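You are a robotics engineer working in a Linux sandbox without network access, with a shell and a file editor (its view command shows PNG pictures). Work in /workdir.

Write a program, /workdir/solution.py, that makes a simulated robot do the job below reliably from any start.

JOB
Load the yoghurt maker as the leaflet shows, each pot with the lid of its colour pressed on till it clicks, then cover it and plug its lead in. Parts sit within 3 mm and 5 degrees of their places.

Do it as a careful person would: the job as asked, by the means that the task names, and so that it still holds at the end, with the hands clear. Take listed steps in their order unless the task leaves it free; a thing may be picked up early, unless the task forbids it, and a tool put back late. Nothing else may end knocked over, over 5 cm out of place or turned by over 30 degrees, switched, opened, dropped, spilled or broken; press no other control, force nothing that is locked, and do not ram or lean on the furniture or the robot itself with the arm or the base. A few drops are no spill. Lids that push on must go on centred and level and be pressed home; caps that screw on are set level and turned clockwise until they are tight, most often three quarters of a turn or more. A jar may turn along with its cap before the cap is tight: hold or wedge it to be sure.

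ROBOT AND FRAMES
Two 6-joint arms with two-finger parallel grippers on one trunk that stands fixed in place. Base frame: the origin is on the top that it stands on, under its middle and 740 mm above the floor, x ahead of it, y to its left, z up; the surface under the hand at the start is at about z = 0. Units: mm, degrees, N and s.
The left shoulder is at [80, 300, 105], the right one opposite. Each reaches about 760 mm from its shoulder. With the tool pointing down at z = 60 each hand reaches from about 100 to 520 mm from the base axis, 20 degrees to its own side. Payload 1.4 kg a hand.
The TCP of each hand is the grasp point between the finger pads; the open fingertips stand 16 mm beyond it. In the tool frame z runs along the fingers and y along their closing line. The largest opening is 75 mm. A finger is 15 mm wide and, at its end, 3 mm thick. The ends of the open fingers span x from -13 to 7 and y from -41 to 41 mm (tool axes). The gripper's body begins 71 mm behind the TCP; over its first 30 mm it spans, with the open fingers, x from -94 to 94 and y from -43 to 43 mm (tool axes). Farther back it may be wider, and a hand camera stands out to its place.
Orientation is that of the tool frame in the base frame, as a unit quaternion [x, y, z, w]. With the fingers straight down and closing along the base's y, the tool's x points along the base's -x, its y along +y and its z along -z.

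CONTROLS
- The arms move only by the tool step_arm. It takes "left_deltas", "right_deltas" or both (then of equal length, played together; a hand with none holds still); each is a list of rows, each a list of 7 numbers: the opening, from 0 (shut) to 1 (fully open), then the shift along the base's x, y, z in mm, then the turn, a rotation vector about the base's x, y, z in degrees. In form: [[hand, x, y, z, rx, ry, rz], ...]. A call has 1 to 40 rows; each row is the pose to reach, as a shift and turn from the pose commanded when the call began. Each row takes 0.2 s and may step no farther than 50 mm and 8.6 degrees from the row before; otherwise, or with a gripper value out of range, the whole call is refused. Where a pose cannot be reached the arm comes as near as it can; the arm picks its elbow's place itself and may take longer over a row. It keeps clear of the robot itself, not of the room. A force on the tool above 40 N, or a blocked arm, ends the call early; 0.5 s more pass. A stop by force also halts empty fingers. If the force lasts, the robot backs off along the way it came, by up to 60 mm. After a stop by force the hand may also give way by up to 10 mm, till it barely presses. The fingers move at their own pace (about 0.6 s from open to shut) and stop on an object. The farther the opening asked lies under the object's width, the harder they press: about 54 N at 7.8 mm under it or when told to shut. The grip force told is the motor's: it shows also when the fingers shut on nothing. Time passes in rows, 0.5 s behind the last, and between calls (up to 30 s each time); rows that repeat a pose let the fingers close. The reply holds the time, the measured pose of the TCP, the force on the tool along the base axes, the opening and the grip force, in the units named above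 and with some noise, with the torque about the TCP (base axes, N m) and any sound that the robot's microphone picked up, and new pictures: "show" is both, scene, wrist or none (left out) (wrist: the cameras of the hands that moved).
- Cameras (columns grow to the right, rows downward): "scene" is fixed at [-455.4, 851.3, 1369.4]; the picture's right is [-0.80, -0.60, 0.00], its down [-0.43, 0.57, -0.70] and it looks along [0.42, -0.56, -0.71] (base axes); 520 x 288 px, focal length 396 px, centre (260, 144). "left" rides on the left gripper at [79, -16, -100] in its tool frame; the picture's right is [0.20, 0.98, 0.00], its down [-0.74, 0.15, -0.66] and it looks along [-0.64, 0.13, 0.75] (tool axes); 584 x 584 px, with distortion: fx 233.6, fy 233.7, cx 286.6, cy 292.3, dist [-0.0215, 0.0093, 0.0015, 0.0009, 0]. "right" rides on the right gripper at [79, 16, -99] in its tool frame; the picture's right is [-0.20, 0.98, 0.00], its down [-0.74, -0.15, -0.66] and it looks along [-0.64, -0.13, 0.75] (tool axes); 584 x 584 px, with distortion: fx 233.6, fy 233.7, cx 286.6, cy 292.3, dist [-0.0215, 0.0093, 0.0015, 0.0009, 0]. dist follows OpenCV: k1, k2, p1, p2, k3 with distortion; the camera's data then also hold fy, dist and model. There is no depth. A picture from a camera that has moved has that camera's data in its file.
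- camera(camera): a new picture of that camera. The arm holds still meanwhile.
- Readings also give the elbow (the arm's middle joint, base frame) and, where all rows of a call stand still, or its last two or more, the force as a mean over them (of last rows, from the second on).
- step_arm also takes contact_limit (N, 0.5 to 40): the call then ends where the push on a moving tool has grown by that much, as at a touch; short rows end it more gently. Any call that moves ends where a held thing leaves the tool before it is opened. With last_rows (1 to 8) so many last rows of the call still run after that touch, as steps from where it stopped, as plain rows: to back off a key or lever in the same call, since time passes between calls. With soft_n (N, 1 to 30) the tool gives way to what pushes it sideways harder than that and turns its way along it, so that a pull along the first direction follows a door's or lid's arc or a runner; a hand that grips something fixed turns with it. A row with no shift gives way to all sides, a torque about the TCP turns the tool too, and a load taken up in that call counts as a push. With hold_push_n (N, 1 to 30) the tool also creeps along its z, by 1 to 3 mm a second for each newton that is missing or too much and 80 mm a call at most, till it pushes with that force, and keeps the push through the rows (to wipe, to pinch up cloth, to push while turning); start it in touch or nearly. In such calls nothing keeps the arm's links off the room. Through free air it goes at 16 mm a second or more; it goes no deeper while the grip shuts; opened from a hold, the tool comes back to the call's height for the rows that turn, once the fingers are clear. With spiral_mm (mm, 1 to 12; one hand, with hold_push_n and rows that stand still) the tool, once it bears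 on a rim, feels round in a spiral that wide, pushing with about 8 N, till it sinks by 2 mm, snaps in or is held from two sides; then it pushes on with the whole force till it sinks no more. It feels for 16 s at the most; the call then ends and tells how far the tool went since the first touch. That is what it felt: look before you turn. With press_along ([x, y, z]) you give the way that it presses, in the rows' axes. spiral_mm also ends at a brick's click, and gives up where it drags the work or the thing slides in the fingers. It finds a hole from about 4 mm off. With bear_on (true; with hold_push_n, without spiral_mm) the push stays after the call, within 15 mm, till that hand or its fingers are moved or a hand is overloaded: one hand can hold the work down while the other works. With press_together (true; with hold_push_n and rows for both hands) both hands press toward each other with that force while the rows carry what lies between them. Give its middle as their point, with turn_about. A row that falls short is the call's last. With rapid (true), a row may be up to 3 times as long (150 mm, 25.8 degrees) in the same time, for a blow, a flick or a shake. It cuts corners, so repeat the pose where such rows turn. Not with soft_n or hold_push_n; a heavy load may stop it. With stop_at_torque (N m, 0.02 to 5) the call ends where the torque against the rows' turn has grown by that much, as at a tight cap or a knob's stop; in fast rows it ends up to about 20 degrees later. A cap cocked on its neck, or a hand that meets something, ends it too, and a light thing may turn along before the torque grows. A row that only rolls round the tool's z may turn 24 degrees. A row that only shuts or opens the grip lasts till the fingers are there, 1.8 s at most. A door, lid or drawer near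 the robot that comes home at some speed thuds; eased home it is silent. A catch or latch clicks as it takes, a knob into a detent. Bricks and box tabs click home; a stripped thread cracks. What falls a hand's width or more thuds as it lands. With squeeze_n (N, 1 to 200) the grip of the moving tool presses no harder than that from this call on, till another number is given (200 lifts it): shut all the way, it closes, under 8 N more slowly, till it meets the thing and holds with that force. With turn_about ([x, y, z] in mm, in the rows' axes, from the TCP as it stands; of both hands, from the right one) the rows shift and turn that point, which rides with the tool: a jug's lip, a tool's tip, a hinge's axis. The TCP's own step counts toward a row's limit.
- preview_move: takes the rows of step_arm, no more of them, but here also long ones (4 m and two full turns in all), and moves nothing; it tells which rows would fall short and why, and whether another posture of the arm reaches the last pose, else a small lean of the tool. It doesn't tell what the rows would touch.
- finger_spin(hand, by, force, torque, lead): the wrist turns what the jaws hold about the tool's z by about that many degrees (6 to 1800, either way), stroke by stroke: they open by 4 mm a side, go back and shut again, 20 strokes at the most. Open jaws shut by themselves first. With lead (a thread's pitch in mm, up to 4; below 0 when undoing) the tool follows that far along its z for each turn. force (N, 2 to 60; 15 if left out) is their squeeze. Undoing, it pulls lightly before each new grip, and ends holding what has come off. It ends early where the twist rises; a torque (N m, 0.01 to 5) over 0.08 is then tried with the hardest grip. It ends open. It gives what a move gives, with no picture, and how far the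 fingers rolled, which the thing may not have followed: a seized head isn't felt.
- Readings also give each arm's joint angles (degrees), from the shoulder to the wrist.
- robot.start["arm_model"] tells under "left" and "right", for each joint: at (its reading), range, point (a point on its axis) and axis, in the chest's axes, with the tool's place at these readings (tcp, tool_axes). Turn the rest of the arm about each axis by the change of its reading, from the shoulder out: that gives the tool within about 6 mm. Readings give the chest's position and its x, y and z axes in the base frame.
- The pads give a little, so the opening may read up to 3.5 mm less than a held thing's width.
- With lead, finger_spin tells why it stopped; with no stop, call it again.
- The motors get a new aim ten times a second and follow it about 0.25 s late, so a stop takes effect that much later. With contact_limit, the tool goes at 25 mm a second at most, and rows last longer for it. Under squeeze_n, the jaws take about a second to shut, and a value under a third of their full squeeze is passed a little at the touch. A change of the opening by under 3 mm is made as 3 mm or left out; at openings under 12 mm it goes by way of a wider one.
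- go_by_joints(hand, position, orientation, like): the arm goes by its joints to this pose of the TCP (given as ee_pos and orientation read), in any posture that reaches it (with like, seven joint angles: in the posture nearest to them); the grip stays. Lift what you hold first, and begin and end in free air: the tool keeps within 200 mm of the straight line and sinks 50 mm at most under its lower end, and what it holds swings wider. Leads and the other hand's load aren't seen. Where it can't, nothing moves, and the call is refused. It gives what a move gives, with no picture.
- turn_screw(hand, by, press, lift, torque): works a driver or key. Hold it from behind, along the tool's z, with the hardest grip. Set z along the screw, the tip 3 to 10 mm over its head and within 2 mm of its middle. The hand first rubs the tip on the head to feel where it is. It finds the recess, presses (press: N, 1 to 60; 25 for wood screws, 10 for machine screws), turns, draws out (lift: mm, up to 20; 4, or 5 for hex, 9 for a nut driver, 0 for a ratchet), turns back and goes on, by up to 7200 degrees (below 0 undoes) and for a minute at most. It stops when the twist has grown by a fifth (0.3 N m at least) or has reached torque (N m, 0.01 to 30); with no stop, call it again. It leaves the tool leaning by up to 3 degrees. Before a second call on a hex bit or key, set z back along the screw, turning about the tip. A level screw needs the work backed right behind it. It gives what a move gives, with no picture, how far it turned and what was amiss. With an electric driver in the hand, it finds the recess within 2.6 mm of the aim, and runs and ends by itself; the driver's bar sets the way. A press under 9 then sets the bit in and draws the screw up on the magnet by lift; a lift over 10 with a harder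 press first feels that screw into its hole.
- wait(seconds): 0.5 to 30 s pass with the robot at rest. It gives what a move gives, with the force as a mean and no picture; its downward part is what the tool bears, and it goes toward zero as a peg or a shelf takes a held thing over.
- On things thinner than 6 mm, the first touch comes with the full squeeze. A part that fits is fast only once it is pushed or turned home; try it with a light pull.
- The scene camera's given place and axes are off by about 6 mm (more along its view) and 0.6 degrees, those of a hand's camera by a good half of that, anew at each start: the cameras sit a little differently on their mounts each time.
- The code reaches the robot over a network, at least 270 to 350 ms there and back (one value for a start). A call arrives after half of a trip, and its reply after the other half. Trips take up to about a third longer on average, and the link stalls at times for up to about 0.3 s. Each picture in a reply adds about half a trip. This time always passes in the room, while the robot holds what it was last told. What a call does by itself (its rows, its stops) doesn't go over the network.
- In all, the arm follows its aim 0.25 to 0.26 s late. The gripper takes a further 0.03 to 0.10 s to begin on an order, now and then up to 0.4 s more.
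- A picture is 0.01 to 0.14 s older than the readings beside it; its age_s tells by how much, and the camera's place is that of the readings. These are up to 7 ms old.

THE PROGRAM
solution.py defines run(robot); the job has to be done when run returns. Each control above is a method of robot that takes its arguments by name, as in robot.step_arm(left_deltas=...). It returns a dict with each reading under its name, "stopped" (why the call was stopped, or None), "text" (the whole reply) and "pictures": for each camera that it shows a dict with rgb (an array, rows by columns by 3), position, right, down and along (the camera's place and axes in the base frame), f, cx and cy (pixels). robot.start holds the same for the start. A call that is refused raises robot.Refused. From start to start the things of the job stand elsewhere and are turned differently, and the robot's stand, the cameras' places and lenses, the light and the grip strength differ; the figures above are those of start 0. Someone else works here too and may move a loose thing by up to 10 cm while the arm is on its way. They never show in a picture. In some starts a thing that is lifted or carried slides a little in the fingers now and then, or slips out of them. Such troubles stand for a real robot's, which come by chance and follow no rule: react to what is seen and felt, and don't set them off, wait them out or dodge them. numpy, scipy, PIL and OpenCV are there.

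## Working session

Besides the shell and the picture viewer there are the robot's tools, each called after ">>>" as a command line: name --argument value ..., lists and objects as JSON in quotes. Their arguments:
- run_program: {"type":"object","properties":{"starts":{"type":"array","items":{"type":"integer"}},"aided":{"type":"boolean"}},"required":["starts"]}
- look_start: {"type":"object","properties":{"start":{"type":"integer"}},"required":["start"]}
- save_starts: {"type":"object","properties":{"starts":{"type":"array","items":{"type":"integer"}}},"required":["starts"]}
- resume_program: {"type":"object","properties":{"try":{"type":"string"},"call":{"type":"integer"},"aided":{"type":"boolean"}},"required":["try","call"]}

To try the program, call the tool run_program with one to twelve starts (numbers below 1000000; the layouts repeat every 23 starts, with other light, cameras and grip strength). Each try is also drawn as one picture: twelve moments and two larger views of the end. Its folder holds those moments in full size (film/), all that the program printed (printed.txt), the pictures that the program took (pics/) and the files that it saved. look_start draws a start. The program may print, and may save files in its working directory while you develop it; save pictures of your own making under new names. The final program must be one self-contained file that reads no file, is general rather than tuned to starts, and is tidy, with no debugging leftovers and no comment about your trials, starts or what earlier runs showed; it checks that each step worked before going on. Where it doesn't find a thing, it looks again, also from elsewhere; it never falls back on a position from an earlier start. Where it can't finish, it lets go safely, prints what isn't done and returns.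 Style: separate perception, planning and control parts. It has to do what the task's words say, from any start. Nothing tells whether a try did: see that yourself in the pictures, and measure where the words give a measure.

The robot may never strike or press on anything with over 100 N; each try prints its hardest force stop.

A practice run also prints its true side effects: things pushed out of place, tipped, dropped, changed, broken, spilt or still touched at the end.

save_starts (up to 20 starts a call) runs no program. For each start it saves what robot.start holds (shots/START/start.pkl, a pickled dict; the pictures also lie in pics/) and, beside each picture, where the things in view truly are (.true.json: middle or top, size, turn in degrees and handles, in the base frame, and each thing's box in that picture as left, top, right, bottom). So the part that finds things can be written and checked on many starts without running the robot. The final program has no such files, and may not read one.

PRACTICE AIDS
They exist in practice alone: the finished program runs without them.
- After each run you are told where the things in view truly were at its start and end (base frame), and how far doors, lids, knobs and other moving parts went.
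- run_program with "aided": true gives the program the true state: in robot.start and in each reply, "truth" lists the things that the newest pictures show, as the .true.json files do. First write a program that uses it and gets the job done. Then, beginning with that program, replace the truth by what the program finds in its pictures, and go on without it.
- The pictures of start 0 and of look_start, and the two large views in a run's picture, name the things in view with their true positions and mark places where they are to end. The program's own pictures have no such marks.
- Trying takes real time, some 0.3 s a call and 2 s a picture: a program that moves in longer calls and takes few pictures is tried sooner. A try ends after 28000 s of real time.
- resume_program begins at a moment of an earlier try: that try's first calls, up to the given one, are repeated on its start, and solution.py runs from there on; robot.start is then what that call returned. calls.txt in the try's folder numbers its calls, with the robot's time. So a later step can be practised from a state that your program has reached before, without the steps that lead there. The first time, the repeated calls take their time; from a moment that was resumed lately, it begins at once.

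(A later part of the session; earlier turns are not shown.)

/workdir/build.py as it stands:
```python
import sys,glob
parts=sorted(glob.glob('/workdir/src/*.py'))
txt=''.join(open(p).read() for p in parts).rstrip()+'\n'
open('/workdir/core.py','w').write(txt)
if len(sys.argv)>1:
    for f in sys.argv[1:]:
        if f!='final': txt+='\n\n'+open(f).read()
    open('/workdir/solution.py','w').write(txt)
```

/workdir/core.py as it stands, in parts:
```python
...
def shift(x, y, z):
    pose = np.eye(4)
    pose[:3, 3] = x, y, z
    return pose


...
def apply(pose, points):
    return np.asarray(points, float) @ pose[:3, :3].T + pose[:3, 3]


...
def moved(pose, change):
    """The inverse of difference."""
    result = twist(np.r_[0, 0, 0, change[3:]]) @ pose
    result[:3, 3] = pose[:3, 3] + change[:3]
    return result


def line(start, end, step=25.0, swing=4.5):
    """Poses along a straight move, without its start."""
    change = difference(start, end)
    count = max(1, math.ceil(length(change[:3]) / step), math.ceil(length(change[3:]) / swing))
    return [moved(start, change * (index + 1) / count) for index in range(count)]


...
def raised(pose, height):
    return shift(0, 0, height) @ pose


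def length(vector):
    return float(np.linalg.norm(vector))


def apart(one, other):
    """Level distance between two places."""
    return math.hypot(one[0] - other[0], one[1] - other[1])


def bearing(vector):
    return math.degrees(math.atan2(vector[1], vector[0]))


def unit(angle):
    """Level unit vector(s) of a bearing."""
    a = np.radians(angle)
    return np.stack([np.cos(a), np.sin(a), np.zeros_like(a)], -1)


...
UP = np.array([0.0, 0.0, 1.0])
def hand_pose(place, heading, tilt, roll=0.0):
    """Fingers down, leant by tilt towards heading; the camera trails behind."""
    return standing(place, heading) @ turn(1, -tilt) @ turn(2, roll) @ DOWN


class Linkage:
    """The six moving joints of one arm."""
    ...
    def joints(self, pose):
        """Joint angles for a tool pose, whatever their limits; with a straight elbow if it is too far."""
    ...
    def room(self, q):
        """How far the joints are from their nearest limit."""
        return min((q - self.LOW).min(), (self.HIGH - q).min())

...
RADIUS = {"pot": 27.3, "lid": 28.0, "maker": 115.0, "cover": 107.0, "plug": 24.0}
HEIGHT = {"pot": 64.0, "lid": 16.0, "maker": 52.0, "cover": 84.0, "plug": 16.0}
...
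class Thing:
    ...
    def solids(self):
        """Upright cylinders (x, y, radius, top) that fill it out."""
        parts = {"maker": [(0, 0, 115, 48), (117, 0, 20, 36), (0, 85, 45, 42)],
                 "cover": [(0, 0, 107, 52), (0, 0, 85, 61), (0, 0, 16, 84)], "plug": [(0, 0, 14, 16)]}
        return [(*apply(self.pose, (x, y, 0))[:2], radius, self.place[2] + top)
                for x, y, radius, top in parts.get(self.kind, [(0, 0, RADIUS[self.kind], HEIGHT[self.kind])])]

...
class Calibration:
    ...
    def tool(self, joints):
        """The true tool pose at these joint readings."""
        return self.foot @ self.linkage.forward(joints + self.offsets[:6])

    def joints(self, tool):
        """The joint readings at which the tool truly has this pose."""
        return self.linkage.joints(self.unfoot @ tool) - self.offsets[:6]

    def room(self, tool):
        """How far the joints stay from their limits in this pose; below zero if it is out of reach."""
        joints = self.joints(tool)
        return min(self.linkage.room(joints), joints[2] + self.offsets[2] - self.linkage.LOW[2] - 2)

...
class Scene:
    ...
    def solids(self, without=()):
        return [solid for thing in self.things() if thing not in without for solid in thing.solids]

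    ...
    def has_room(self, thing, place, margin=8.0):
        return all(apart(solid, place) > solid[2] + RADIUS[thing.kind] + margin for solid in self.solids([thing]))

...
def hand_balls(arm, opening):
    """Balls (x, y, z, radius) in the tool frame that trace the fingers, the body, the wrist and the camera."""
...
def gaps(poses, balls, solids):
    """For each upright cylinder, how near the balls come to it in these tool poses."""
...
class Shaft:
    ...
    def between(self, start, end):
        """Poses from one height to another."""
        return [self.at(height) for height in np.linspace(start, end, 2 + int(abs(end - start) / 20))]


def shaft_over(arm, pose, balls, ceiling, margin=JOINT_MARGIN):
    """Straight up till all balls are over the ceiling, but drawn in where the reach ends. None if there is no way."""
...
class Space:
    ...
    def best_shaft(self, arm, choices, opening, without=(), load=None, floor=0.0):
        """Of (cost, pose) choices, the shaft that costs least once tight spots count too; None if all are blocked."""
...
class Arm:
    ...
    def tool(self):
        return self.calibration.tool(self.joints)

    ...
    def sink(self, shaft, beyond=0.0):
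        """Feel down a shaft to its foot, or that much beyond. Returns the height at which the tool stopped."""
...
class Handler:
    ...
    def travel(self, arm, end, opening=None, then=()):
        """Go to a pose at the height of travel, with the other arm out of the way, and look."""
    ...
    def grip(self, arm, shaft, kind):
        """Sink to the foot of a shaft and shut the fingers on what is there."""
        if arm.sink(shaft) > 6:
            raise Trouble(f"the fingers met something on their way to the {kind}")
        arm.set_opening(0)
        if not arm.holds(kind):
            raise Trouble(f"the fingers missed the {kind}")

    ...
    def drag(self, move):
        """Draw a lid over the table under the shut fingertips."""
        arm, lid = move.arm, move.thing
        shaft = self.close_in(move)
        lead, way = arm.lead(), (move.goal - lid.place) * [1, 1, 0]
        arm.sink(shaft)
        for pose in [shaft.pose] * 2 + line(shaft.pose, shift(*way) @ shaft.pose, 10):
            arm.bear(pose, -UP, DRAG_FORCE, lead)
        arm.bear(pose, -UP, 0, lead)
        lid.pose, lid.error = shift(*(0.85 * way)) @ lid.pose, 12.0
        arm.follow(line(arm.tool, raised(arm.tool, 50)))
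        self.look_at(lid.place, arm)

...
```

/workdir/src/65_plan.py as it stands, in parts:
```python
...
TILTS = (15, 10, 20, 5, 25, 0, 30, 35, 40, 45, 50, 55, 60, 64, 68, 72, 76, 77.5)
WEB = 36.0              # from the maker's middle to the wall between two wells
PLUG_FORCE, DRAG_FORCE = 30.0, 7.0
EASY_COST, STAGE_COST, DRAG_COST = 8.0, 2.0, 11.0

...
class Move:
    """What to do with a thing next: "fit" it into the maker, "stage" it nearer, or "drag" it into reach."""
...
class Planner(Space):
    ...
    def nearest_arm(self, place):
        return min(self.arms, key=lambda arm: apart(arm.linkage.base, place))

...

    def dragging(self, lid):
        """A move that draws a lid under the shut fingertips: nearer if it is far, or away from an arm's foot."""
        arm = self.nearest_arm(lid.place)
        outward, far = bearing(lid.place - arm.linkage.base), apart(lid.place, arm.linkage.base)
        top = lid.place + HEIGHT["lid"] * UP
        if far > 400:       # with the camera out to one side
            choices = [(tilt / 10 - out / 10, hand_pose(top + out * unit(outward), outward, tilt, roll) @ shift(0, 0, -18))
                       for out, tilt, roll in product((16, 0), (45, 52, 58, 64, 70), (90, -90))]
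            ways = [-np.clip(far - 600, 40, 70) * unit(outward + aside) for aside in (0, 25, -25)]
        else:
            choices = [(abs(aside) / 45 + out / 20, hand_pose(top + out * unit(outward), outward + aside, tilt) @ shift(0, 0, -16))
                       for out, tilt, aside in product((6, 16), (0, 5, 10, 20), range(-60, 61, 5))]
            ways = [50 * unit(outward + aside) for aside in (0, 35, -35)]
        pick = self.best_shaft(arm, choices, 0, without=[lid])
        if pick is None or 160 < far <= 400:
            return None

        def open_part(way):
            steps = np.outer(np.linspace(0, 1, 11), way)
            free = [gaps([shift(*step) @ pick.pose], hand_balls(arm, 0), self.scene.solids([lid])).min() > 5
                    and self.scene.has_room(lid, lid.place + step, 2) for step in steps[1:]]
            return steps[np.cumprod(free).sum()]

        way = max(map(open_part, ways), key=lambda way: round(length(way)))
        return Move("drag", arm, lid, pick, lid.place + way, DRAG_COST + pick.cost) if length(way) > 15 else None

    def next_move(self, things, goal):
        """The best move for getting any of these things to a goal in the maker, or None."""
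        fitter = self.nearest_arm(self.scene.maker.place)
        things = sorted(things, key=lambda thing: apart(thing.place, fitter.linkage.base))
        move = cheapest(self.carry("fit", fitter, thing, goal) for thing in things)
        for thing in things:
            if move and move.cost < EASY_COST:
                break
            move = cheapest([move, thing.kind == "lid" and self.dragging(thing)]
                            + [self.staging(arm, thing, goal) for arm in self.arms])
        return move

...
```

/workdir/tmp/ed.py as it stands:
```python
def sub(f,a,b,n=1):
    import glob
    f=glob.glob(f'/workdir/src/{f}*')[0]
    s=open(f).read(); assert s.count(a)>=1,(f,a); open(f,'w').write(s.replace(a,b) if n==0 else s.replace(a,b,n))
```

>>> resume_program --try "035_start14" --call 397 --aided true

```text
start 14: the program ran to its end; ended at 916 s after 90 calls; force stops 0; side effects: none; picture: runs/038_start14/film.png
truly, at the start (base frame, mm): yoghurt maker middle [396.0, 180.0, 26.0], turned -135.0 degrees; plain yoghurt pot middle [146.0, 33.0, 32.0], turned 18.0 degrees; damson yoghurt pot middle [274.0, 321.0, 32.0], turned -57.0 degrees; quince yoghurt pot middle [232.0, -117.0, 32.0], turned -51.0 degrees; damson yoghurt pot middle [349.0, -127.0, 32.0], turned 47.0 degrees; quince yoghurt pot middle [269.0, 56.0, 32.0], turned 51.0 degrees; damson yoghurt pot middle [148.0, 151.0, 32.0], turned -60.0 degrees; quince yoghurt pot middle [428.0, -35.0, 32.0], turned 15.0 degrees; clear cover middle [756.0, 323.0, 42.0], turned -118.0 degrees; white pot lid middle [628.0, 468.0, 8.0], turned -66.0 degrees; purple pot lid middle [676.0, 587.0, 8.0], turned 135.0 degrees; yellow pot lid middle [381.0, 400.0, 8.0],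 turned -35.0 degrees; purple pot lid middle [582.0, 642.0, 8.0], turned -78.0 degrees; yellow pot lid middle [99.0, -148.0, 8.0], turned -131.0 degrees; purple pot lid middle [351.0, 583.0, 8.0], turned 145.0 degrees; yellow pot lid middle [492.0, 522.0, 8.0], turned -113.0 degrees
truly, at the end (base frame, mm): yoghurt maker middle [396.0, 180.0, 26.0], turned -135.0 degrees; plain yoghurt pot middle [393.0, 173.0, 56.0], turned 69.0 degrees; damson yoghurt pot middle [373.0, 243.0, 56.0], turned -103.0 degrees; quince yoghurt pot middle [443.0, 225.0, 56.0], turned 20.0 degrees; damson yoghurt pot middle [342.0, 122.0, 56.0], turned 99.0 degrees; quince yoghurt pot middle [322.0, 192.0, 56.0], turned 62.0 degrees; damson yoghurt pot middle [463.0, 155.0, 56.0], turned -53.0 degrees; quince yoghurt pot middle [410.0, 104.0, 56.0], turned 13.0 degrees; clear cover middle [756.0, 323.0, 42.0], turned -118.0 degrees; white pot lid middle [393.0, 173.0, 84.0], turned -102.0 degrees; purple pot lid middle [463.0, 155.0, 84.0], turned 90.0 degrees; yellow pot lid middle [381.0, 400.0, 8.0], turned -35.0 degrees; purple pot lid middle [342.0, 122.0, 84.0], turned -142.0 degrees; yellow pot lid middle [99.0, -148.0, 8.0], turned -131.0 degrees; purple pot lid middle [373.0, 243.0, 84.0], turned 77.0 degrees; yellow pot lid middle [492.0, 522.0, 8.0], turned -113.0 degrees
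The maker is loaded, covered and plugged in.
calls 487 time 916.3 cpu 6
```

```bash
cd /workdir && cut -c1-190 runs/038_start14/trace.txt
```

```text
397 0s STEP 12 lid_pot ('purple', 6) cpu1
397 0s plan 1 drag left purple lid [690.7 594.6   0. ] t52/90 [627.2 564.9   0. ] 14.7
400 741s  drift 2.33
400 741s  confirm purple lid True [683.7 592.9   4.5] 0.96/44 (array([676., 587.,   0.]), 0)
400 741s plan 1 drag left purple lid [683.7 592.9   4.5] t45/-90 [620.3 563.1   4.5] 14.6
404 754s  confirm purple lid True [682.4 593.5   7.1] 1.00/48 (array([676., 587.,   0.]), 0)
412 764s  sink 0.52 off [-1.9  0.4] F [-5.4 -1.8 -0.2]
413 767s   bear 7.0 [ 1.3  3.1 -3.4  0.5 -0.5  0.4] [-4.7 -2.5  7. ] False
414 768s   bear 7.0 [ 2.8  4.1 -4.   1.  -1.   0.4] [-0.1 -1.3 11.4] False
415 770s   bear 7.0 [ 7.3  5.5 -4.2  1.6 -2.1  0.1] [5.9 1.3 7.7] False
416 772s   bear 7.0 [ 7.6  5.7 -4.2  1.6 -2.  -0. ] [3.7 1.2 7.5] False
417 773s   bear 7.0 [ 7.8  4.9 -4.2  1.5 -1.9 -0.2] [3.8 1.8 7.1] False
418 775s   bear 7.0 [ 7.8  5.  -4.3  1.4 -1.9 -0.2] [4.5 2.2 7. ] False
419 777s   bear 7.0 [ 7.2  5.7 -4.3  1.4 -1.9 -0.2] [3.7 2.4 7.3] False
420 778s   bear 7.0 [ 7.5  5.5 -4.2  1.4 -1.8 -0.2] [3.8 3.5 6.6] False
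421 780s   bear 7.0 [ 6.9  5.5 -4.5  1.2 -1.5 -0.2] [1.5 0.8 8.2] False
422 783s   bear 0 [-0.8  2.8 -7.7  0.2  0.5  0.3] [1.1 1.  0.7] False
423 785s lookout [629.6 567.7   7.1]
425 792s plan 1 drag left purple lid [670.7 593.    0. ] t45/90 [607.6 562.7   0. ] 14.3
427 801s  drift 2.15
427 801s  confirm purple lid True [666.6 595.5  -8.1] 0.63/29 (array([658., 581.,   0.]), 0)
427 801s plan 1 drag left purple lid [666.6 595.5  -8.1] t45/-90 [603.6 564.9  -8.1] 14.61
431 813s  confirm purple lid True [664.6 586.    8. ] 1.00/33 (array([658., 581.,   0.]), 0)
436 820s  sink -2.94 off [2.1 1.5] F [-1.2 -0.2  3.3]
437 823s   bear 7.0 [ 0.2  0.4 -8.3 -0.1  0.2  0.2] [-5.  -2.4 14.2] False
438 824s   bear 7.0 [ 0.2  1.2 -9.4  0.2  0.   0.5] [-4.9 -2.  18.5] False
439 826s   bear 7.0 [ 7.9  4.6 -8.4  1.1 -2.   0.2] [ 4.6  2.3 11.8] False
440 828s   bear 7.0 [ 9.1  3.1 -8.1  0.8 -2.  -0.2] [ 4.3  2.2 11.1] False
441 829s   bear 7.0 [10.2  2.  -8.2  0.5 -2.2 -0.5] [ 4.3  2.8 11.5] False
442 831s   bear 7.0 [10.3  1.9 -8.3  0.4 -2.1 -0.6] [ 4.7  2.4 10.6] False
443 832s   bear 7.0 [ 9.8  0.9 -8.4  0.2 -2.  -0.8] [ 4.5  1.1 11.6] False
444 834s   bear 7.0 [10.9  0.6 -8.5  0.2 -2.1 -0.8] [ 4.5  1.9 11.1] False
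445 836s   bear 7.0 [10.7  0.5 -8.5  0.  -2.1 -0.9] [ 4.7  1.4 10.9] False
446 838s   bear 0 [ 8.4  0.4 -4.1  0.1 -1.6 -0.8] [-0.7  0.4  6.8] False
447 840s lookout [612.8 568.    8. ]
449 847s plan 1 fit left purple lid [622.5 568.3   0. ] t35/0 [470.8 157.8  77.5] 6.65
451 850s  drift 1.33
451 850s  confirm purple lid True [618.3 562.7   3.5] 1.00/47 (array([611., 559.,   0.]), 0)
451 850s plan 1 fit left purple lid [618.3 562.7   3.5] t35/0 [470.8 157.8  77.5] 6.28
454 855s  confirm purple lid True [617.2 562.7   5.4] 1.00/48 (array([611., 559.,   0.]), 0)
457 860s  sink 0.37 off [-1.8 -0.8] F [ 1.2 -0.2 -0.5]
461 866s  load [ 0.   0.  10.2] pitch 33.29 lean 1.91 [605.2 559.   64.6] 0.03/1 0.73/27 w 54.6 (array([602., 554.,  56.]), 1)
463 873s  load [-0.6 -0.  10.5] pitch 32.91 lean 0.85 [471.9 155.6 118.2] 1.00/37 1.00/37 w 54.6 (array([464., 152., 116.]), 0)
463 873s  maker True [400.2 175.8   2.3] 45.78 0.70/169 n2 (array([392.3, 170.3,   0. ]), 45.0)
465 877s  load [-1.  -0.1 10.7] pitch 32.65 lean 0.16 [467.2 158.4 108.5] 1.00/37 1.00/37 w 54.6 (array([458., 154., 107.]), 1)
465 877s  maker True [400.7 176.6   2.1] 45.97 0.65/158 n2 (array([392.3, 170.3,   0. ]), 45.0)
470 884s  load [-1.1 -0.  10.6] pitch 32.35 lean 0.22 [470.3 159.   96.8] 1.00/36 1.00/36 w 54.6 (array([461., 156.,  95.]), 1)
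470 884s  maker True [400.6 176.    2.3] 45.87 0.63/144 n2 (array([392.3, 170.3,   0. ]), 45.0)
476 892s  sink -0.2 off [ 1.7 -0.2] F [-1.  -0.2  9.5]
477 893s   bear 6 [ 1.3 -0.5 -0.7 -0.4 -0.6 -0. ] [-1.8  1.   7.9] False
478 895s   bear 9 [ 1.  -0.4 -1.9 -0.4 -0.3  0. ] [-1.9  0.1 15.8] False
479 897s   bear 12 [ 0.1 -1.4 -2.5 -0.2 -0.3 -0.2] [-3.5  2.1 19.3] False
480 898s   bear 15 [-1.2 -0.4 -6.6 -0.   0.3 -0.2] [-4.1  1.1 20.9] False
481 900s ! heard: snap
481 900s   bear 18 [ -3.1   0.9 -11.6   0.1   0.8  -0. ] [-5.2  2.  30. ] True
482 903s   bear 0 [ 1.3 -0.2 -2.7 -0.4 -1.   0. ] [-6.1  0.9 14.7] True
486 909s  drift 0.57
486 909s  admit True 0.98/46 [ 2.1 -1.  -0.8] (array([463., 155.,  76.]), 0)
```

```bash
cd /workdir && cat > tmp/q1.py <<'E'
from dev1 import *
class A: pass
a=A(); a.linkage=L=Linkage('left')
for t in (35,40,45,52,58,61,64):
    row=[]
    for roll in (90,-90,70,-70):
        for r in range(600,820,2):
            p=hand_pose(L.base+(r,0,16),0,t,roll)@shift(0,0,-16)
            q=L.joints(p)
            if q[2]<29: break
        b=hand_balls(a,0); row.append((roll,r,round((apply(p,b[:,:3])[:,2]-b[:,3])[b[:,2]<-30].min())))
    print(t,row)
E
./py tmp/q1.py; sed -n 1,200p src/40_shapes.py | grep -n -i "lid" 
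```

```text
35 [(90, 664, 48), (-90, 664, 48), (70, 650, 47), (-70, 650, 47)]
40 [(90, 684, 45), (-90, 684, 45), (70, 670, 43), (-70, 670, 43)]
45 [(90, 704, 38), (-90, 704, 38), (70, 692, 37), (-70, 692, 37)]
52 [(90, 728, 28), (-90, 728, 28), (70, 718, 27), (-70, 718, 27)]
58 [(90, 746, 19), (-90, 746, 19), (70, 738, 18), (-70, 738, 18)]
61 [(90, 754, 14), (-90, 754, 14), (70, 746, 13), (-70, 746, 13)]
64 [(90, 760, 10), (-90, 760, 10), (70, 754, 9), (-70, 754, 8)]
7:RADIUS = {"pot": 27.3, "lid": 28.0, "maker": 115.0, "cover": 107.0, "plug": 24.0}
8:HEIGHT = {"pot": 64.0, "lid": 16.0, "maker": 52.0, "cover": 84.0, "plug": 16.0}
9:MIDDLE = {"pot": 58.0, "lid": 8.0, "maker": 44.0, "cover": 75.0, "plug": 8.0}
11:WELL_FLOOR, DECK, FILL_LEVEL, LID_SEAT = 24.0, 44.0, 58.0, 76.5
32:        return f"{self.colour} {self.kind}" if self.kind in ("pot", "lid") else self.kind
42:    def solids(self):
51:        if self.kind in ("pot", "lid"):
52:            return (pot_edges if self.kind == "pot" else lid_edges)(eye, self.colour)
64:def lid_edges(eye, colour):
156:            if other is not part and other.kind in ("pot", "lid"):
181:        return False    # from straight above, any pot looks like a white lid
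190:    if thing.kind == "lid":
```

```bash
cd /workdir && cat > tmp/e5.py <<'E'
from ed import sub
import re
s=open('src/65_plan.py').read()
a=s.index('    def dragging(self, lid):'); b=s.index('    def next_move(')
s=s[:a]+'''    def dragging(self, lid):
        """A move that draws a lid by the shut fingertips: nearer if it is far, or away from an arm's foot.

        The tips hook over the far edge if they get there. If they only press on the top they may slide,
        so then the stroke is too short for them to slide off and flip the lid.
        """
        arm = self.nearest_arm(lid.place)
        outward, far = bearing(lid.place - arm.linkage.base), apart(lid.place, arm.linkage.base)

        def tips(out, *angles):
            return hand_pose(lid.place + HEIGHT["lid"] * UP + out * unit(outward), *angles) @ shift(0, 0, -TIP)

        if far > 400:       # with the camera out to one side
            choices = [(tilt / 10 + (36 - out) / 4, tips(out, outward, tilt, roll))
                       for out, tilt, roll in product((36, 16, 4), (45, 52, 58, 63), (90, -90))]
        else:
            choices = [(abs(aside) / 45 + out / 4, tips(out, outward + aside, tilt))
                       for out, tilt, aside in product((0, 6, 16), (0, 5, 10, 20), range(-60, 61, 5))]
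        pick = self.best_shaft(arm, choices, 0, without=[lid])
        if pick is None or 160 < far <= 400:
            return None
        out = apart(apply(pick.pose, TIP * UP), lid.place)
        stroke = 24 if far <= 400 else -80 if out > RADIUS["lid"] else -out - 20

        def open_part(aside):
            steps = np.outer(np.linspace(0, stroke, 11), unit(outward + aside))
            free = [gaps([shift(*step) @ pick.pose], hand_balls(arm, 0), self.scene.solids([lid])).min() > 5
                    and self.scene.has_room(lid, lid.place + step, 2) for step in steps[1:]]
            return steps[np.cumprod(free).sum()]

        way = max(map(open_part, (0, 20, -20)), key=lambda way: round(length(way)))
        return Move("drag", arm, lid, pick, lid.place + way, DRAG_COST + pick.cost) if length(way) > 15 else None

'''+s[b:]
s=s.replace('''WEB = 36.0              # from the maker's middle to the wall between two wells
''','''TIP = 16.0              # from the TCP to the fingers' ends
WEB = 36.0              # from the maker's middle to the wall between two wells
''').replace('8.0, 2.0, 11.0','8.0, 2.0, 9.0')
open('src/65_plan.py','w').write(s)
sub('75','''        arm.sink(shaft)
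        for pose in [shaft.pose] * 2''','''        arm.sink(shaft, beyond=8)
        for pose in [shaft.pose] * 2''')
sub('75','''shift(*(0.85 * way)) @ lid.pose''','''shift(*(0.75 * way)) @ lid.pose''')
E
PYTHONPATH=tmp python3 tmp/e5.py && ./mk 035_start14 12 13
```

```text
397 728s STEP 12 lid_pot ('purple', 6) cpu56
```

>>> resume_program --try "035_start14" --call 397 --aided true

```text
start 14: the program ran to its end; ended at 866 s after 72 calls; force stops 0; side effects: none; picture: runs/039_start14/film.png
truly, at the start (base frame, mm): yoghurt maker middle [396.0, 180.0, 26.0], turned -135.0 degrees; plain yoghurt pot middle [146.0, 33.0, 32.0], turned 18.0 degrees; damson yoghurt pot middle [274.0, 321.0, 32.0], turned -57.0 degrees; quince yoghurt pot middle [232.0, -117.0, 32.0], turned -51.0 degrees; damson yoghurt pot middle [349.0, -127.0, 32.0], turned 47.0 degrees; quince yoghurt pot middle [269.0, 56.0, 32.0], turned 51.0 degrees; damson yoghurt pot middle [148.0, 151.0, 32.0], turned -60.0 degrees; quince yoghurt pot middle [428.0, -35.0, 32.0], turned 15.0 degrees; clear cover middle [756.0, 323.0, 42.0], turned -118.0 degrees; white pot lid middle [628.0, 468.0, 8.0], turned -66.0 degrees; purple pot lid middle [676.0, 587.0, 8.0], turned 135.0 degrees; yellow pot lid middle [381.0, 400.0, 8.0], turned -35.0 degrees; purple pot lid middle [582.0, 642.0, 8.0], turned -78.0 degrees; yellow pot lid middle [99.0, -148.0, 8.0], turned -131.0 degrees; purple pot lid middle [351.0, 583.0, 8.0], turned 145.0 degrees; yellow pot lid middle [492.0, 522.0, 8.0], turned -113.0 degrees
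truly, at the end (base frame, mm): yoghurt maker middle [396.0, 180.0, 26.0], turned -135.0 degrees; plain yoghurt pot middle [393.0, 173.0, 56.0], turned 69.0 degrees; damson yoghurt pot middle [373.0, 243.0, 56.0], turned -103.0 degrees; quince yoghurt pot middle [443.0, 225.0, 56.0], turned 20.0 degrees; damson yoghurt pot middle [342.0, 122.0, 56.0], turned 99.0 degrees; quince yoghurt pot middle [322.0, 192.0, 56.0], turned 62.0 degrees; damson yoghurt pot middle [463.0, 154.0, 56.0], turned -53.0 degrees; quince yoghurt pot middle [410.0, 104.0, 56.0], turned 13.0 degrees; clear cover middle [756.0, 323.0, 42.0], turned -118.0 degrees; white pot lid middle [393.0, 173.0, 84.0], turned -102.0 degrees; purple pot lid middle [463.0, 154.0, 84.0], turned 95.0 degrees; yellow pot lid middle [381.0, 400.0, 8.0], turned -35.0 degrees; purple pot lid middle [342.0, 122.0, 84.0], turned -142.0 degrees; yellow pot lid middle [99.0, -148.0, 8.0], turned -131.0 degrees; purple pot lid middle [373.0, 243.0, 84.0], turned 77.0 degrees; yellow pot lid middle [492.0, 522.0, 8.0], turned -113.0 degrees
The maker is loaded, covered and plugged in.
calls 469 time 865.7 cpu 5
```

```bash
cd /workdir && cut -c1-190 runs/039_start14/trace.txt | head -40
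```

```text
397 0s STEP 12 lid_pot ('purple', 6) cpu0
397 0s plan 1 drag left purple lid [690.7 594.6   0. ] t58/90 [618.2 560.7   0. ] 14.9
400 742s  drift 1.87
400 742s  confirm purple lid True [683.7 592.6   5.7] 0.93/43 (array([676., 587.,   0.]), 0)
400 742s plan 1 drag left purple lid [683.7 592.6   5.7] t52/90 [611.3 558.6   5.7] 14.7
403 747s  confirm purple lid True [683.1 592.4   6.3] 0.98/45 (array([676., 587.,   0.]), 0)
417 766s  sink -4.43 off [0.8 0.1] F [3.1 1.6 5.6]
418 768s   bear 7.0 [ 2.8  1.9 -7.8  0.5 -1.   0.3] [-3.9 -2.5  8.2] False
419 769s   bear 7.0 [ 3.9  2.  -8.8  0.7 -1.5  0.1] [-0.5 -0.5 10.1] False
420 771s   bear 7.0 [ 6.4  3.6 -8.1  1.3 -2.5  0.3] [3.5 2.  9. ] False
421 772s   bear 7.0 [ 6.2  5.3 -8.   1.3 -2.3  0.8] [4.5 1.9 8.3] False
422 774s   bear 7.0 [ 6.2  5.8 -8.1  1.4 -2.2  0.8] [3.1 1.3 8.5] False
423 776s   bear 7.0 [ 5.2  5.3 -8.   1.4 -2.4  0.8] [3.9 2.1 7. ] False
424 778s   bear 7.0 [ 5.3  5.4 -7.7  1.4 -2.2  0.7] [2.5 1.7 8. ] False
425 779s   bear 7.0 [ 5.2  4.6 -7.9  1.5 -2.1  0.7] [4.1 1.7 8.3] False
426 781s   bear 7.0 [ 5.2  5.  -7.9  1.4 -2.2  0.7] [3.8 1.7 7. ] False
427 783s   bear 7.0 [ 4.5  4.8 -8.3  1.4 -1.9  0.7] [2.8 1.4 7.6] False
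428 785s   bear 0 [ 4.3  3.4 -3.8  1.  -2.1  0.5] [1.2 1.6 0. ] False
429 787s lookout [629.2 567.    6.3]
431 796s  drift 0.77
431 796s plan 1 fit left purple lid [620.3 559.9   0. ] t35/0 [470.8 157.8  77.5] 6.28
433 800s  drift 2.12
433 800s  confirm purple lid True [616.5 557.6   3.1] 1.00/47 (array([610., 552.,   0.]), 0)
433 800s plan 1 fit left purple lid [616.5 557.6   3.1] t35/0 [470.8 157.8  77.5] 6.18
436 804s  confirm purple lid True [615.9 557.    5.2] 0.98/46 (array([610., 552.,   0.]), 0)
440 810s  sink 0.44 off [-0.2 -0.5] F [3.3 2.1 2.2]
444 816s  load [ 1.3  0.1 10.6] pitch 33.73 lean 1.66 [605.3 551.1  64.8] 0.00/0 0.70/26 w 54.6 (array([601., 548.,  57.]), 1)
446 824s  load [ 1.1  0.2 10.4] pitch 33.03 lean 1.28 [472.3 155.6 119.8] 1.00/37 1.00/37 w 54.6 (array([464., 152., 118.]), 1)
446 824s  maker True [400.2 176.1   2.4] 45.83 0.70/164 n2 (array([392.3, 170.3,   0. ]), 45.0)
448 827s  load [ 0.9  0.1 10.5] pitch 32.88 lean 0.35 [468.5 157.3 111.7] 1.00/37 1.00/37 w 54.6 (array([460., 154., 110.]), 1)
448 827s  maker True [400.4 176.3   2. ] 45.79 0.68/170 n2 (array([392.3, 170.3,   0. ]), 45.0)
452 833s  load [ 0.7  0.1 10.6] pitch 32.57 lean 0.47 [471.  158.7  95.6] 0.97/36 0.97/36 w 54.6 (array([462., 155.,  94.]), 1)
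452 833s  maker True [400.7 176.3   2.1] 45.91 0.62/138 n2 (array([392.3, 170.3,   0. ]), 45.0)
458 841s  sink -0.16 off [ 1.7 -0.5] F [-1.8  0.6  9.9]
459 842s   bear 6 [ 1.3 -1.1 -0.8 -0.5 -0.2  0.2] [-4.4  0.7  9.2] False
460 844s   bear 9 [ 0.9 -1.2 -1.8 -0.4  0.   0. ] [-4.5  0.8 14.3] False
461 846s   bear 12 [ 0.1 -1.8 -3.7 -0.3  0.1 -0.1] [-4.1  2.5 21.6] False
462 848s   bear 15 [-1.2 -1.1 -8.6 -0.   0.7  0. ] [-4.3  1.7 23.3] False
463 849s ! heard: snap
463 849s   bear 18 [ -2.8  -0.2 -11.9  -0.1   0.8  -0. ] [-7.5  1.7 34. ] True
```

```bash
cd /workdir; grep -n "TROUBLE" runs/035_start{11,16,17,18,19,21}/trace.txt | cut -c1-150 | head -20; ./trc 035_start17 40 56 | cut -c1-220; ./trc 035_start21 44 56 | cut -c1-220
```

```text
runs/035_start17/trace.txt:18:49 133s TROUBLE load_pot the right hand does not get to where it should
runs/035_start17/trace.txt:228:462 802s TROUBLE lid_pot the right arm was stopped
runs/035_start17/trace.txt:309:599 1024s TROUBLE lid_pot the right arm was stopped
runs/035_start19/trace.txt:13:31 109s TROUBLE load_pot the white pot is no longer where it was
runs/035_start21/trace.txt:19:52 140s TROUBLE load_pot the left hand does not get to where it should
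runs/035_start21/trace.txt:343:707 1261s TROUBLE lid_pot the lid could not be fetched
runs/035_start21/trace.txt:408:882 1611s TROUBLE lid_pot the lid could not be fetched
runs/035_start21/trace.txt:472:1053 1959s TROUBLE lid_pot the lid could not be fetched
runs/035_start21/trace.txt:517:1143 2085s TROUBLE lid_pot the yellow lid does not go down into its place
runs/035_start21/trace.txt:569:1242 2226s TROUBLE lid_pot the yellow lid does not go down into its place
41 122s  sink 0.24 off [ 0.8 -0.2] F [0.1 0.5 1.4]
45 128s  load [-0.1  0.1 39. ] pitch 1.54 lean 1.27 [ 168.6 -347.2   59. ] 0.96/50 0.96/50 w 52.8 ([ 176., -344.,   57.]), 0)
46 130s ! right hand : row 4 (row 4: joint 4 at its end (1 is at the shoulder); short by 22.0 mm and 0.0 degrees)
47 131s ! right hand : row 1 (row 1: joint 4 at its end (1 is at the shoulder); short by 22.0 mm and 1.0 degrees)
48 132s ! right hand : row 1 (row 1: joint 4 at its end (1 is at the shoulder); short by 4.0 mm and 3.0 degrees)
49 133s ! right hand : row 2 (row 2: joint 4 at its end (1 is at the shoulder); short by 8.0 mm and 6.0 degrees)
49 133s TROUBLE load_pot the right hand does not get to where it should
53 140s  drift 0.51
53 140s  load [-0.1  0.2 39.1] pitch 1.67 lean 1.92 [ 163.9 -346.4   31.7] 0.96/50 0.96/50 w 52.8 ([ 172., -343.,   30.]), 0)
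48 134s  maker True [459.3 166.6   4.3] 66.46 0.77/188 n2 ([465.2, 160.6,   0. ]), 67.0)
48 134s STEP 2 load_pot ('white', 0) cpu29
48 134s plan 1 fit left white pot [49.3 87.6  0. ] t30/-31 [459.3 166.6  28.3] 3.31
49 137s ! left hand : row 1 (row 1: joint 4 at its end (1 is at the shoulder); short by 11.0 mm and 0.0 degrees)
50 138s ! left hand : row 1 (row 1: joint 4 at its end (1 is at the shoulder); short by 26.0 mm and 0.0 degrees)
51 139s ! left hand : row 1 (row 1: joint 4 at its end (1 is at the shoulder); short by 36.0 mm and 0.0 degrees)
52 140s ! left hand : row 1 (row 1: joint 4 at its end (1 is at the shoulder); short by 24.0 mm and 0.0 degrees)
52 140s TROUBLE load_pot the left hand does not get to where it should
54 142s plan 1 fit left white pot [49.3 87.6  0. ] t30/-46 [459.3 166.6  28.3] 3.58
56 151s  confirm white pot True [50.1 87.2  0.7] 0.84/59 ([53., 83.,  0.]), 0)
56 151s plan 1 fit left white pot [50.1 87.2  0.7] t30/-46 [459.3 166.6  28.3] 3.54
```

```bash
cd /workdir && ./trc 035_start17 450 466 | cut -c1-220; ./trc 035_start17 590 603 | cut -c1-220; cat tmp/l1.py tmp/l2.py
```

```text
450 785s  drift 0.98
450 785s  confirm purple lid True [ 168.3 -118.6   -0.1] 0.98/47 ([ 173., -118.,    0.]), 0)
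457 794s  sink -0.03 off [0.3 0.2] F [2.  1.4 7.5]
461 799s  drift 0.77
461 799s  load [ 0.4  0.2 11.3] pitch 15.01 lean 0.35 [ 166.4 -117.3   62.1] 1.00/36 1.00/36 w 53.9 ([ 172., -116.,   60.]), 1)
462 802s ! heard: thud | stopped in row 9 (right hand): the held thing left the tool; the commanded pose is now the measured one
462 802s TROUBLE lid_pot the right arm was stopped
464 805s plan 0
464 805s lookout [ 212.3 -158.5    0. ]
466 808s  drift 0.59
466 808s plan 1 fit right purple lid [ 195.8 -153.3    0. ] t10/0 [ 412.7 -269.7   77.8] 2.9
597 1020s  sink -0.07 off [0.2 0.3] F [0.1 0.6 0.7]
599 1024s ! stopped in row 3 (right hand): the held thing left the tool; the commanded pose is now the measured one
599 1024s TROUBLE lid_pot the right arm was stopped
601 1027s plan 0
601 1027s lookout [254.3 238.6   0. ]
import pickle,sys,glob,numpy as np
np.set_printoptions(precision=1,suppress=True,linewidth=200)
V,log=pickle.load(open(glob.glob(f'runs/{sys.argv[1]}*')[0]+'/views.pkl','rb'))
h=sys.argv[4] if len(sys.argv)>4 else 'right'
for n,o in log:
    if int(sys.argv[2])<=n<=int(sys.argv[3]) and h+'_ee_pos' in o: print(n,o['time_s'],o[h+'_ee_pos'],'F',o[h+'_ft_force'],'w',o[h+'_grip_width'],o[h+'_grasp_force'],o['stopped'] or '')
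from dev1 import *
np.set_printoptions(precision=1,suppress=True,linewidth=200)
V,log=pickle.load(open(glob.glob(f'runs/{sys.argv[1]}*')[0]+'/views.pkl','rb'))
h=sys.argv[4] if len(sys.argv)>4 else 'right'; L=Linkage(h)
for n,o in log:
    if int(sys.argv[2])<=n<=int(sys.argv[3]) and h+'_ee_pos' in o:
        T=readpose(o,h); print(n,o['time_s'],T[:3,3],f'lean {lean(T@DOWN):.1f}',np.array(o[h+'_joint angles']),L.joints(T),'T',o[h+'_wrist_torque'],(o['stopped'] or '')[:20])
```

```bash
cd /workdir && ./py tmp/l2.py 035_start17 41 53 | cut -c1-200; ./py tmp/l2.py 035_start21 44 55 left | cut -c1-200; grep -h survey runs/035_start{17,21}/trace.txt | cut -c1-200; ./trc 035_start17 26 41 | cut -c1-200;  ./trc 035_start21 24 48 | cut -c1-200
```

```text
41 122.5 [ 175.8 -349.    47.5] lean 2.2 [-30.7 -24.4   0.  141.1  61.2  89.8  21.7] [-30.7 -24.5 141.1  61.2  89.7  21.6] T [0.01, 0.04, 0.0] 
42 124.2 [ 175.7 -349.5   47.4] lean 2.1 [-31.1 -24.4   0.  141.1  61.2  89.6  21.6] [-31.1 -24.3 141.1  61.2  89.6  21.6] T [-0.16, 0.11, 0.05] 
43 125.6 [ 176.6 -349.3   64.4] lean 2.5 [-30.9 -25.6   0.  137.7  65.3  89.6  21.8] [-30.9 -25.5 137.7  65.3  89.6  21.7] T [0.01, -0.01, 0.03] 
44 127.2 [ 177.6 -349.   104.7] lean 2.2 [-30.4 -25.7   0.  128.7  74.8  89.8  22. ] [-30.3 -25.7 128.7  74.8  89.8  22.1] T [0.01, -0.01, 0.0] 
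45 128.2 [ 177.3 -348.8  104.8] lean 2.2 [-30.4 -25.7   0.  128.7  74.9  89.8  22. ] [-30.4 -25.7 128.7  74.9  89.7  22. ] T [0.03, -0.03, -0.02] 
46 130.0 [ 179.4 -349.3  162.5] lean 2.6 [-30.2 -24.1   0.  114.5  87.   89.8  22.3] [-30.2 -24.1 114.5  87.   89.7  22.2] T [0.02, -0.04, -0.01] 
47 131.1 [ 179.5 -349.1  163. ] lean 2.6 [-30.2 -24.    0.  114.3  87.2  89.8  22.3] [-30.2 -24.1 114.4  87.1  89.7  22.3] T [0.0, -0.02, 0.01] 
48 132.1 [ 180.8 -346.9  163.6] lean 2.9 [-28.9 -24.    0.  114.1  87.1  89.7  21.7] [-28.8 -24.1 114.2  87.   89.7  21.7] T [-0.03, -0.01, -0.03] 
49 133.3 [ 182.2 -340.6  164.5] lean 2.9 [-25.2 -24.1   0.  114.   87.2  89.6  19. ] [-25.3 -24.  113.9  87.2  89.6  19. ] T [0.0, 0.02, -0.01] 
50 134.8 [ 182.3 -340.7  164.8] lean 3.0 [-25.2 -24.1   0.  114.   87.2  89.6  18.8] [-25.2 -24.1 113.9  87.2  89.6  18.7] T [-0.02, -0.02, -0.02] 
51 136.2 [ 182.3 -340.7  164.9] lean 3.0 [-25.2 -24.1   0.  113.9  87.2  89.6  18.8] [-25.2 -24.1 113.9  87.2  89.6  18.7] T [-0.03, 0.01, -0.05] 
52 138.8 [ 172.5 -348.    77.6] lean 1.5 [-30.7 -25.8   0.  135.   69.3  89.8  20.6] [-30.7 -25.8 135.   69.3  89.8  20.6] T [0.03, 0.05, 0.03] 
53 139.8 [ 172.9 -348.3   77.5] lean 1.6 [-30.7 -25.8   0.  135.   69.2  89.8  20.6] [-30.8 -25.8 135.   69.2  89.7  20.6] T [0.0, -0.01, 0.01] 
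44 128.0 [427.2 167.5  49.4] lean 3.6 [ 23.7  34.    0.   77.2  69.6  86.5 -55.6] [ 23.7  34.   77.3  69.5  86.5 -55.5] T [-0.06, -0.18, -1.12] 
45 129.2 [427.  165.3  48. ] lean 3.4 [ 24.1  34.1   0.   77.4  69.4  86.7 -56.3] [ 24.1  34.1  77.4  69.4  86.7 -56.3] T [-0.29, -0.13, -0.33] 
46 130.8 [426.1 166.5  45.9] lean 3.0 [ 24.2  34.4   0.   77.5  69.4  87.2 -55.8] [ 24.2  34.4  77.6  69.3  87.3 -55.8] T [-0.03, 0.0, -0.02] 
47 133.0 [417.2 169.8 127.2] lean 3.0 [ 24.3  31.9   0.   62.8  86.4  87.1 -55.9] [ 24.3  31.9  62.9  86.4  87.2 -55.9] T [-0.02, 0.01, 0.0] 
48 134.0 [416.9 169.9 127.3] lean 3.1 [ 24.3  31.9   0.   62.9  86.4  87.1 -55.9] [ 24.3  31.8  62.9  86.4  87.1 -56. ] T [0.01, -0.03, 0.01] 
49 136.6 [415.7 170.1 133.8] lean 3.0 [ 24.3  31.4   0.   62.1  87.3  87.2 -55.9] [ 24.3  31.4  62.1  87.3  87.1 -56. ] T [-0.08, -0.03, 0.03] 
50 137.7 [415.9 170.1 135.3] lean 2.9 [ 24.3  31.4   0.   61.7  87.6  87.2 -55.9] [ 24.4  31.5  61.6  87.7  87.2 -55.9] T [0.0, 0.02, -0.01] 
51 138.7 [413.6 170.8 138.6] lean 2.9 [ 24.3  30.6   0.   62.2  87.6  87.2 -55.9] [ 24.4  30.6  62.2  87.7  87.1 -55.8] T [-0.03, 0.0, -0.02] 
52 139.7 [405.9 173.1 144.8] lean 2.8 [ 24.5  28.3   0.   64.2  87.7  87.2 -55.9] [ 24.5  28.3  64.3  87.5  87.2 -55.9] T [-0.07, 0.0, 0.01] 
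53 141.1 [405.8 173.2 144.9] lean 2.8 [ 24.5  28.3   0.   64.2  87.7  87.2 -55.9] [ 24.5  28.2  64.3  87.6  87.2 -55.9] T [-0.03, -0.03, -0.03] 
54 142.5 [405.8 173.1 145. ] lean 2.8 [ 24.5  28.3   0.   64.2  87.7  87.2 -55.9] [ 24.5  28.2  64.3  87.6  87.2 -55.9] T [-0.03, 0.03, -0.03] 
55 149.9 [ 55.4  97.7 136.7] lean 30.3 [ 78.9 -24.2   0.  121.6  67.9  63.1 -53.6] [ 78.9 -24.2 121.6  67.9  63.2 -53.5] T [-0.02, -0.03, -0.04] 
24 60s survey [ 347.4 -305.5    0. ] [array([ 0.3,  0. , -0.2,  0.3,  0.8,  0.6, -2.3,  0.4,  0.9,  0.1, -0.3]), array([ 0.1,  0.3, -0.1,  2.1,  0.5, -3. ,  2.3, -0.4,  0.2,  0.1, -0.5])] yli2.7@258,2
24 60s survey [458.3 175.6   0. ] [array([ 0.7, -0.3, -0.2, -0.9,  2.4, -1.1, -7.6, -0.1, -0.4, -0. , -0.2]), array([-0.1,  0.5,  0.2,  2.7,  0.4,  1.9,  7.6,  0.1, -0.5, -0.2, -0.7])] yli1.5@503,454 
26 95s turn 0 [ 270.  -123.6    0. ] 179.56
26 95s STEP 2 load_pot ('white', 0) cpu30
26 95s plan 1 fit right white pot [ 168.6 -352.8    0. ] t5/-25 [ 347.4 -305.5   24. ] 2.72
28 104s  confirm white pot True [ 167.2 -348.6    1.3] 0.80/49 ([ 175., -343.,    0.]), 0)
28 104s plan 1 fit right white pot [ 167.2 -348.6    1.3] t0/-25 [ 347.4 -305.5   24. ] 2.79
31 110s  confirm white pot True [ 167.1 -347.7    1.5] 0.84/51 ([ 175., -343.,    0.]), 0)
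41 122s  sink 0.24 off [ 0.8 -0.2] F [0.1 0.5 1.4]
24 60s survey [458.3 175.6   0. ] [[ 0.7, -0.3, -0.2, -0.9,  2.4, -1.1, -7.6, -0.1, -0.4, -0. , -0.2]), [-0.1,  0.5,  0.2,  2.7,  0.4,  1.9,  7.6,  0.1, -0.5, -0.2, -0.7])] yli1.5@503,454 yli0.3@757,5
24 60s STEP 1 face_socket () cpu27
24 60s lookout [544.2 148.8   0. ]
26 95s  drift 0.57
26 95s lookout [535.2 359.9   0. ]
28 100s turn 25 [534.2 358.8   0. ] 134.89
30 108s  maker True [459.2 177.7   3.4] 44.55 0.60/153 n2 ([463.3, 170.3,   0. ]), 45.0)
32 112s  maker True [460.6 178.6   2.8] 44.87 0.78/184 n2 ([463.3, 170.3,   0. ]), 45.0)
38 119s  sink 0.79 off [-0.1  0.5] F [ 0.  -0.6  0.5]
48 134s  maker True [459.3 166.6   4.3] 66.46 0.77/188 n2 ([465.2, 160.6,   0. ]), 67.0)
48 134s STEP 2 load_pot ('white', 0) cpu29
48 134s plan 1 fit left white pot [49.3 87.6  0. ] t30/-31 [459.3 166.6  28.3] 3.31
```

```bash
cd /workdir && cat > tmp/e6.py <<'E'
from ed import sub
sub('60','''        """From where the tool is to the height of travel."""
        shaft = shaft_over(arm, arm.tool, balls, self.ceiling, min(1.0, arm.calibration.room(arm.tool)))
        return shaft.between(0, shaft.height) if shaft else line(arm.tool, raised(arm.tool, 80))
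''','''        """From where the tool is to the height of travel, leaning outwards on the way if the wrist needs that."""
        outwards = np.r_[0, 0, 0, np.cross(unit(bearing(arm.tool[:3, 3] - arm.linkage.base)), UP)]
        margin = min(1.0, arm.calibration.room(arm.tool))
        for tilt in (0, 2, 4, 7, 11, 16):
            shaft = shaft_over(arm, moved(arm.tool, tilt * outwards), balls, self.ceiling, margin)
            if shaft:
                poses = shaft.between(0, shaft.height)
                return [moved(pose, -rest * outwards) for pose, rest in zip(poses, np.linspace(tilt, 0, len(poses)))]
        return line(arm.tool, raised(arm.tool, 50))
''')
sub('80','''        except (Trouble, self.robot.Refused) as trouble:''','''        except (Trouble, self.robot.Refused, ValueError, ArithmeticError) as trouble:''')
E
PYTHONPATH=tmp python3 tmp/e6.py && ./mk && (OFF=0,0,0 ./py tmp/p0.py 15 20 21 & OFF=-8,5,0 ./py tmp/p0.py 22 3 0; wait)
```

```text
22 turn0 10 15 15 15 25 30 | DD40(12) 15 15 40 15 15 20 | l60>20 | plug l t5/-44 c7.1 12s
15 turn0 15 15 20 25 15 20 20 | 15 15 15 15 15 15 l45>15 | 35 | plug r t3/-40 c3.6 25s
3 turn0 15 15 20 20 15 15 5 | 15 15 15 35 15 40 45(9) | 35 | plug r t3/-42 c3.6 17s
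20 turn0 15 15 15 25 15 15 5 | 10 15 20 30 15 15 l15>15 | 35 | plug r t5/-47 c3.9 20s
0 turn-100 s0.0 s0.0 s0.0 15 15 10 20 15 15 20 | 15 15 10 35(12) 15 15 35 | 30 | plug r t3/-42 c3.1 24s
21 turn25 s0.1 35 15 15 25 15 15 20 | 30 15 15 45(9) 15 15 DD40 | l76>25 | plug l t5/-52 c13.0 11s
```

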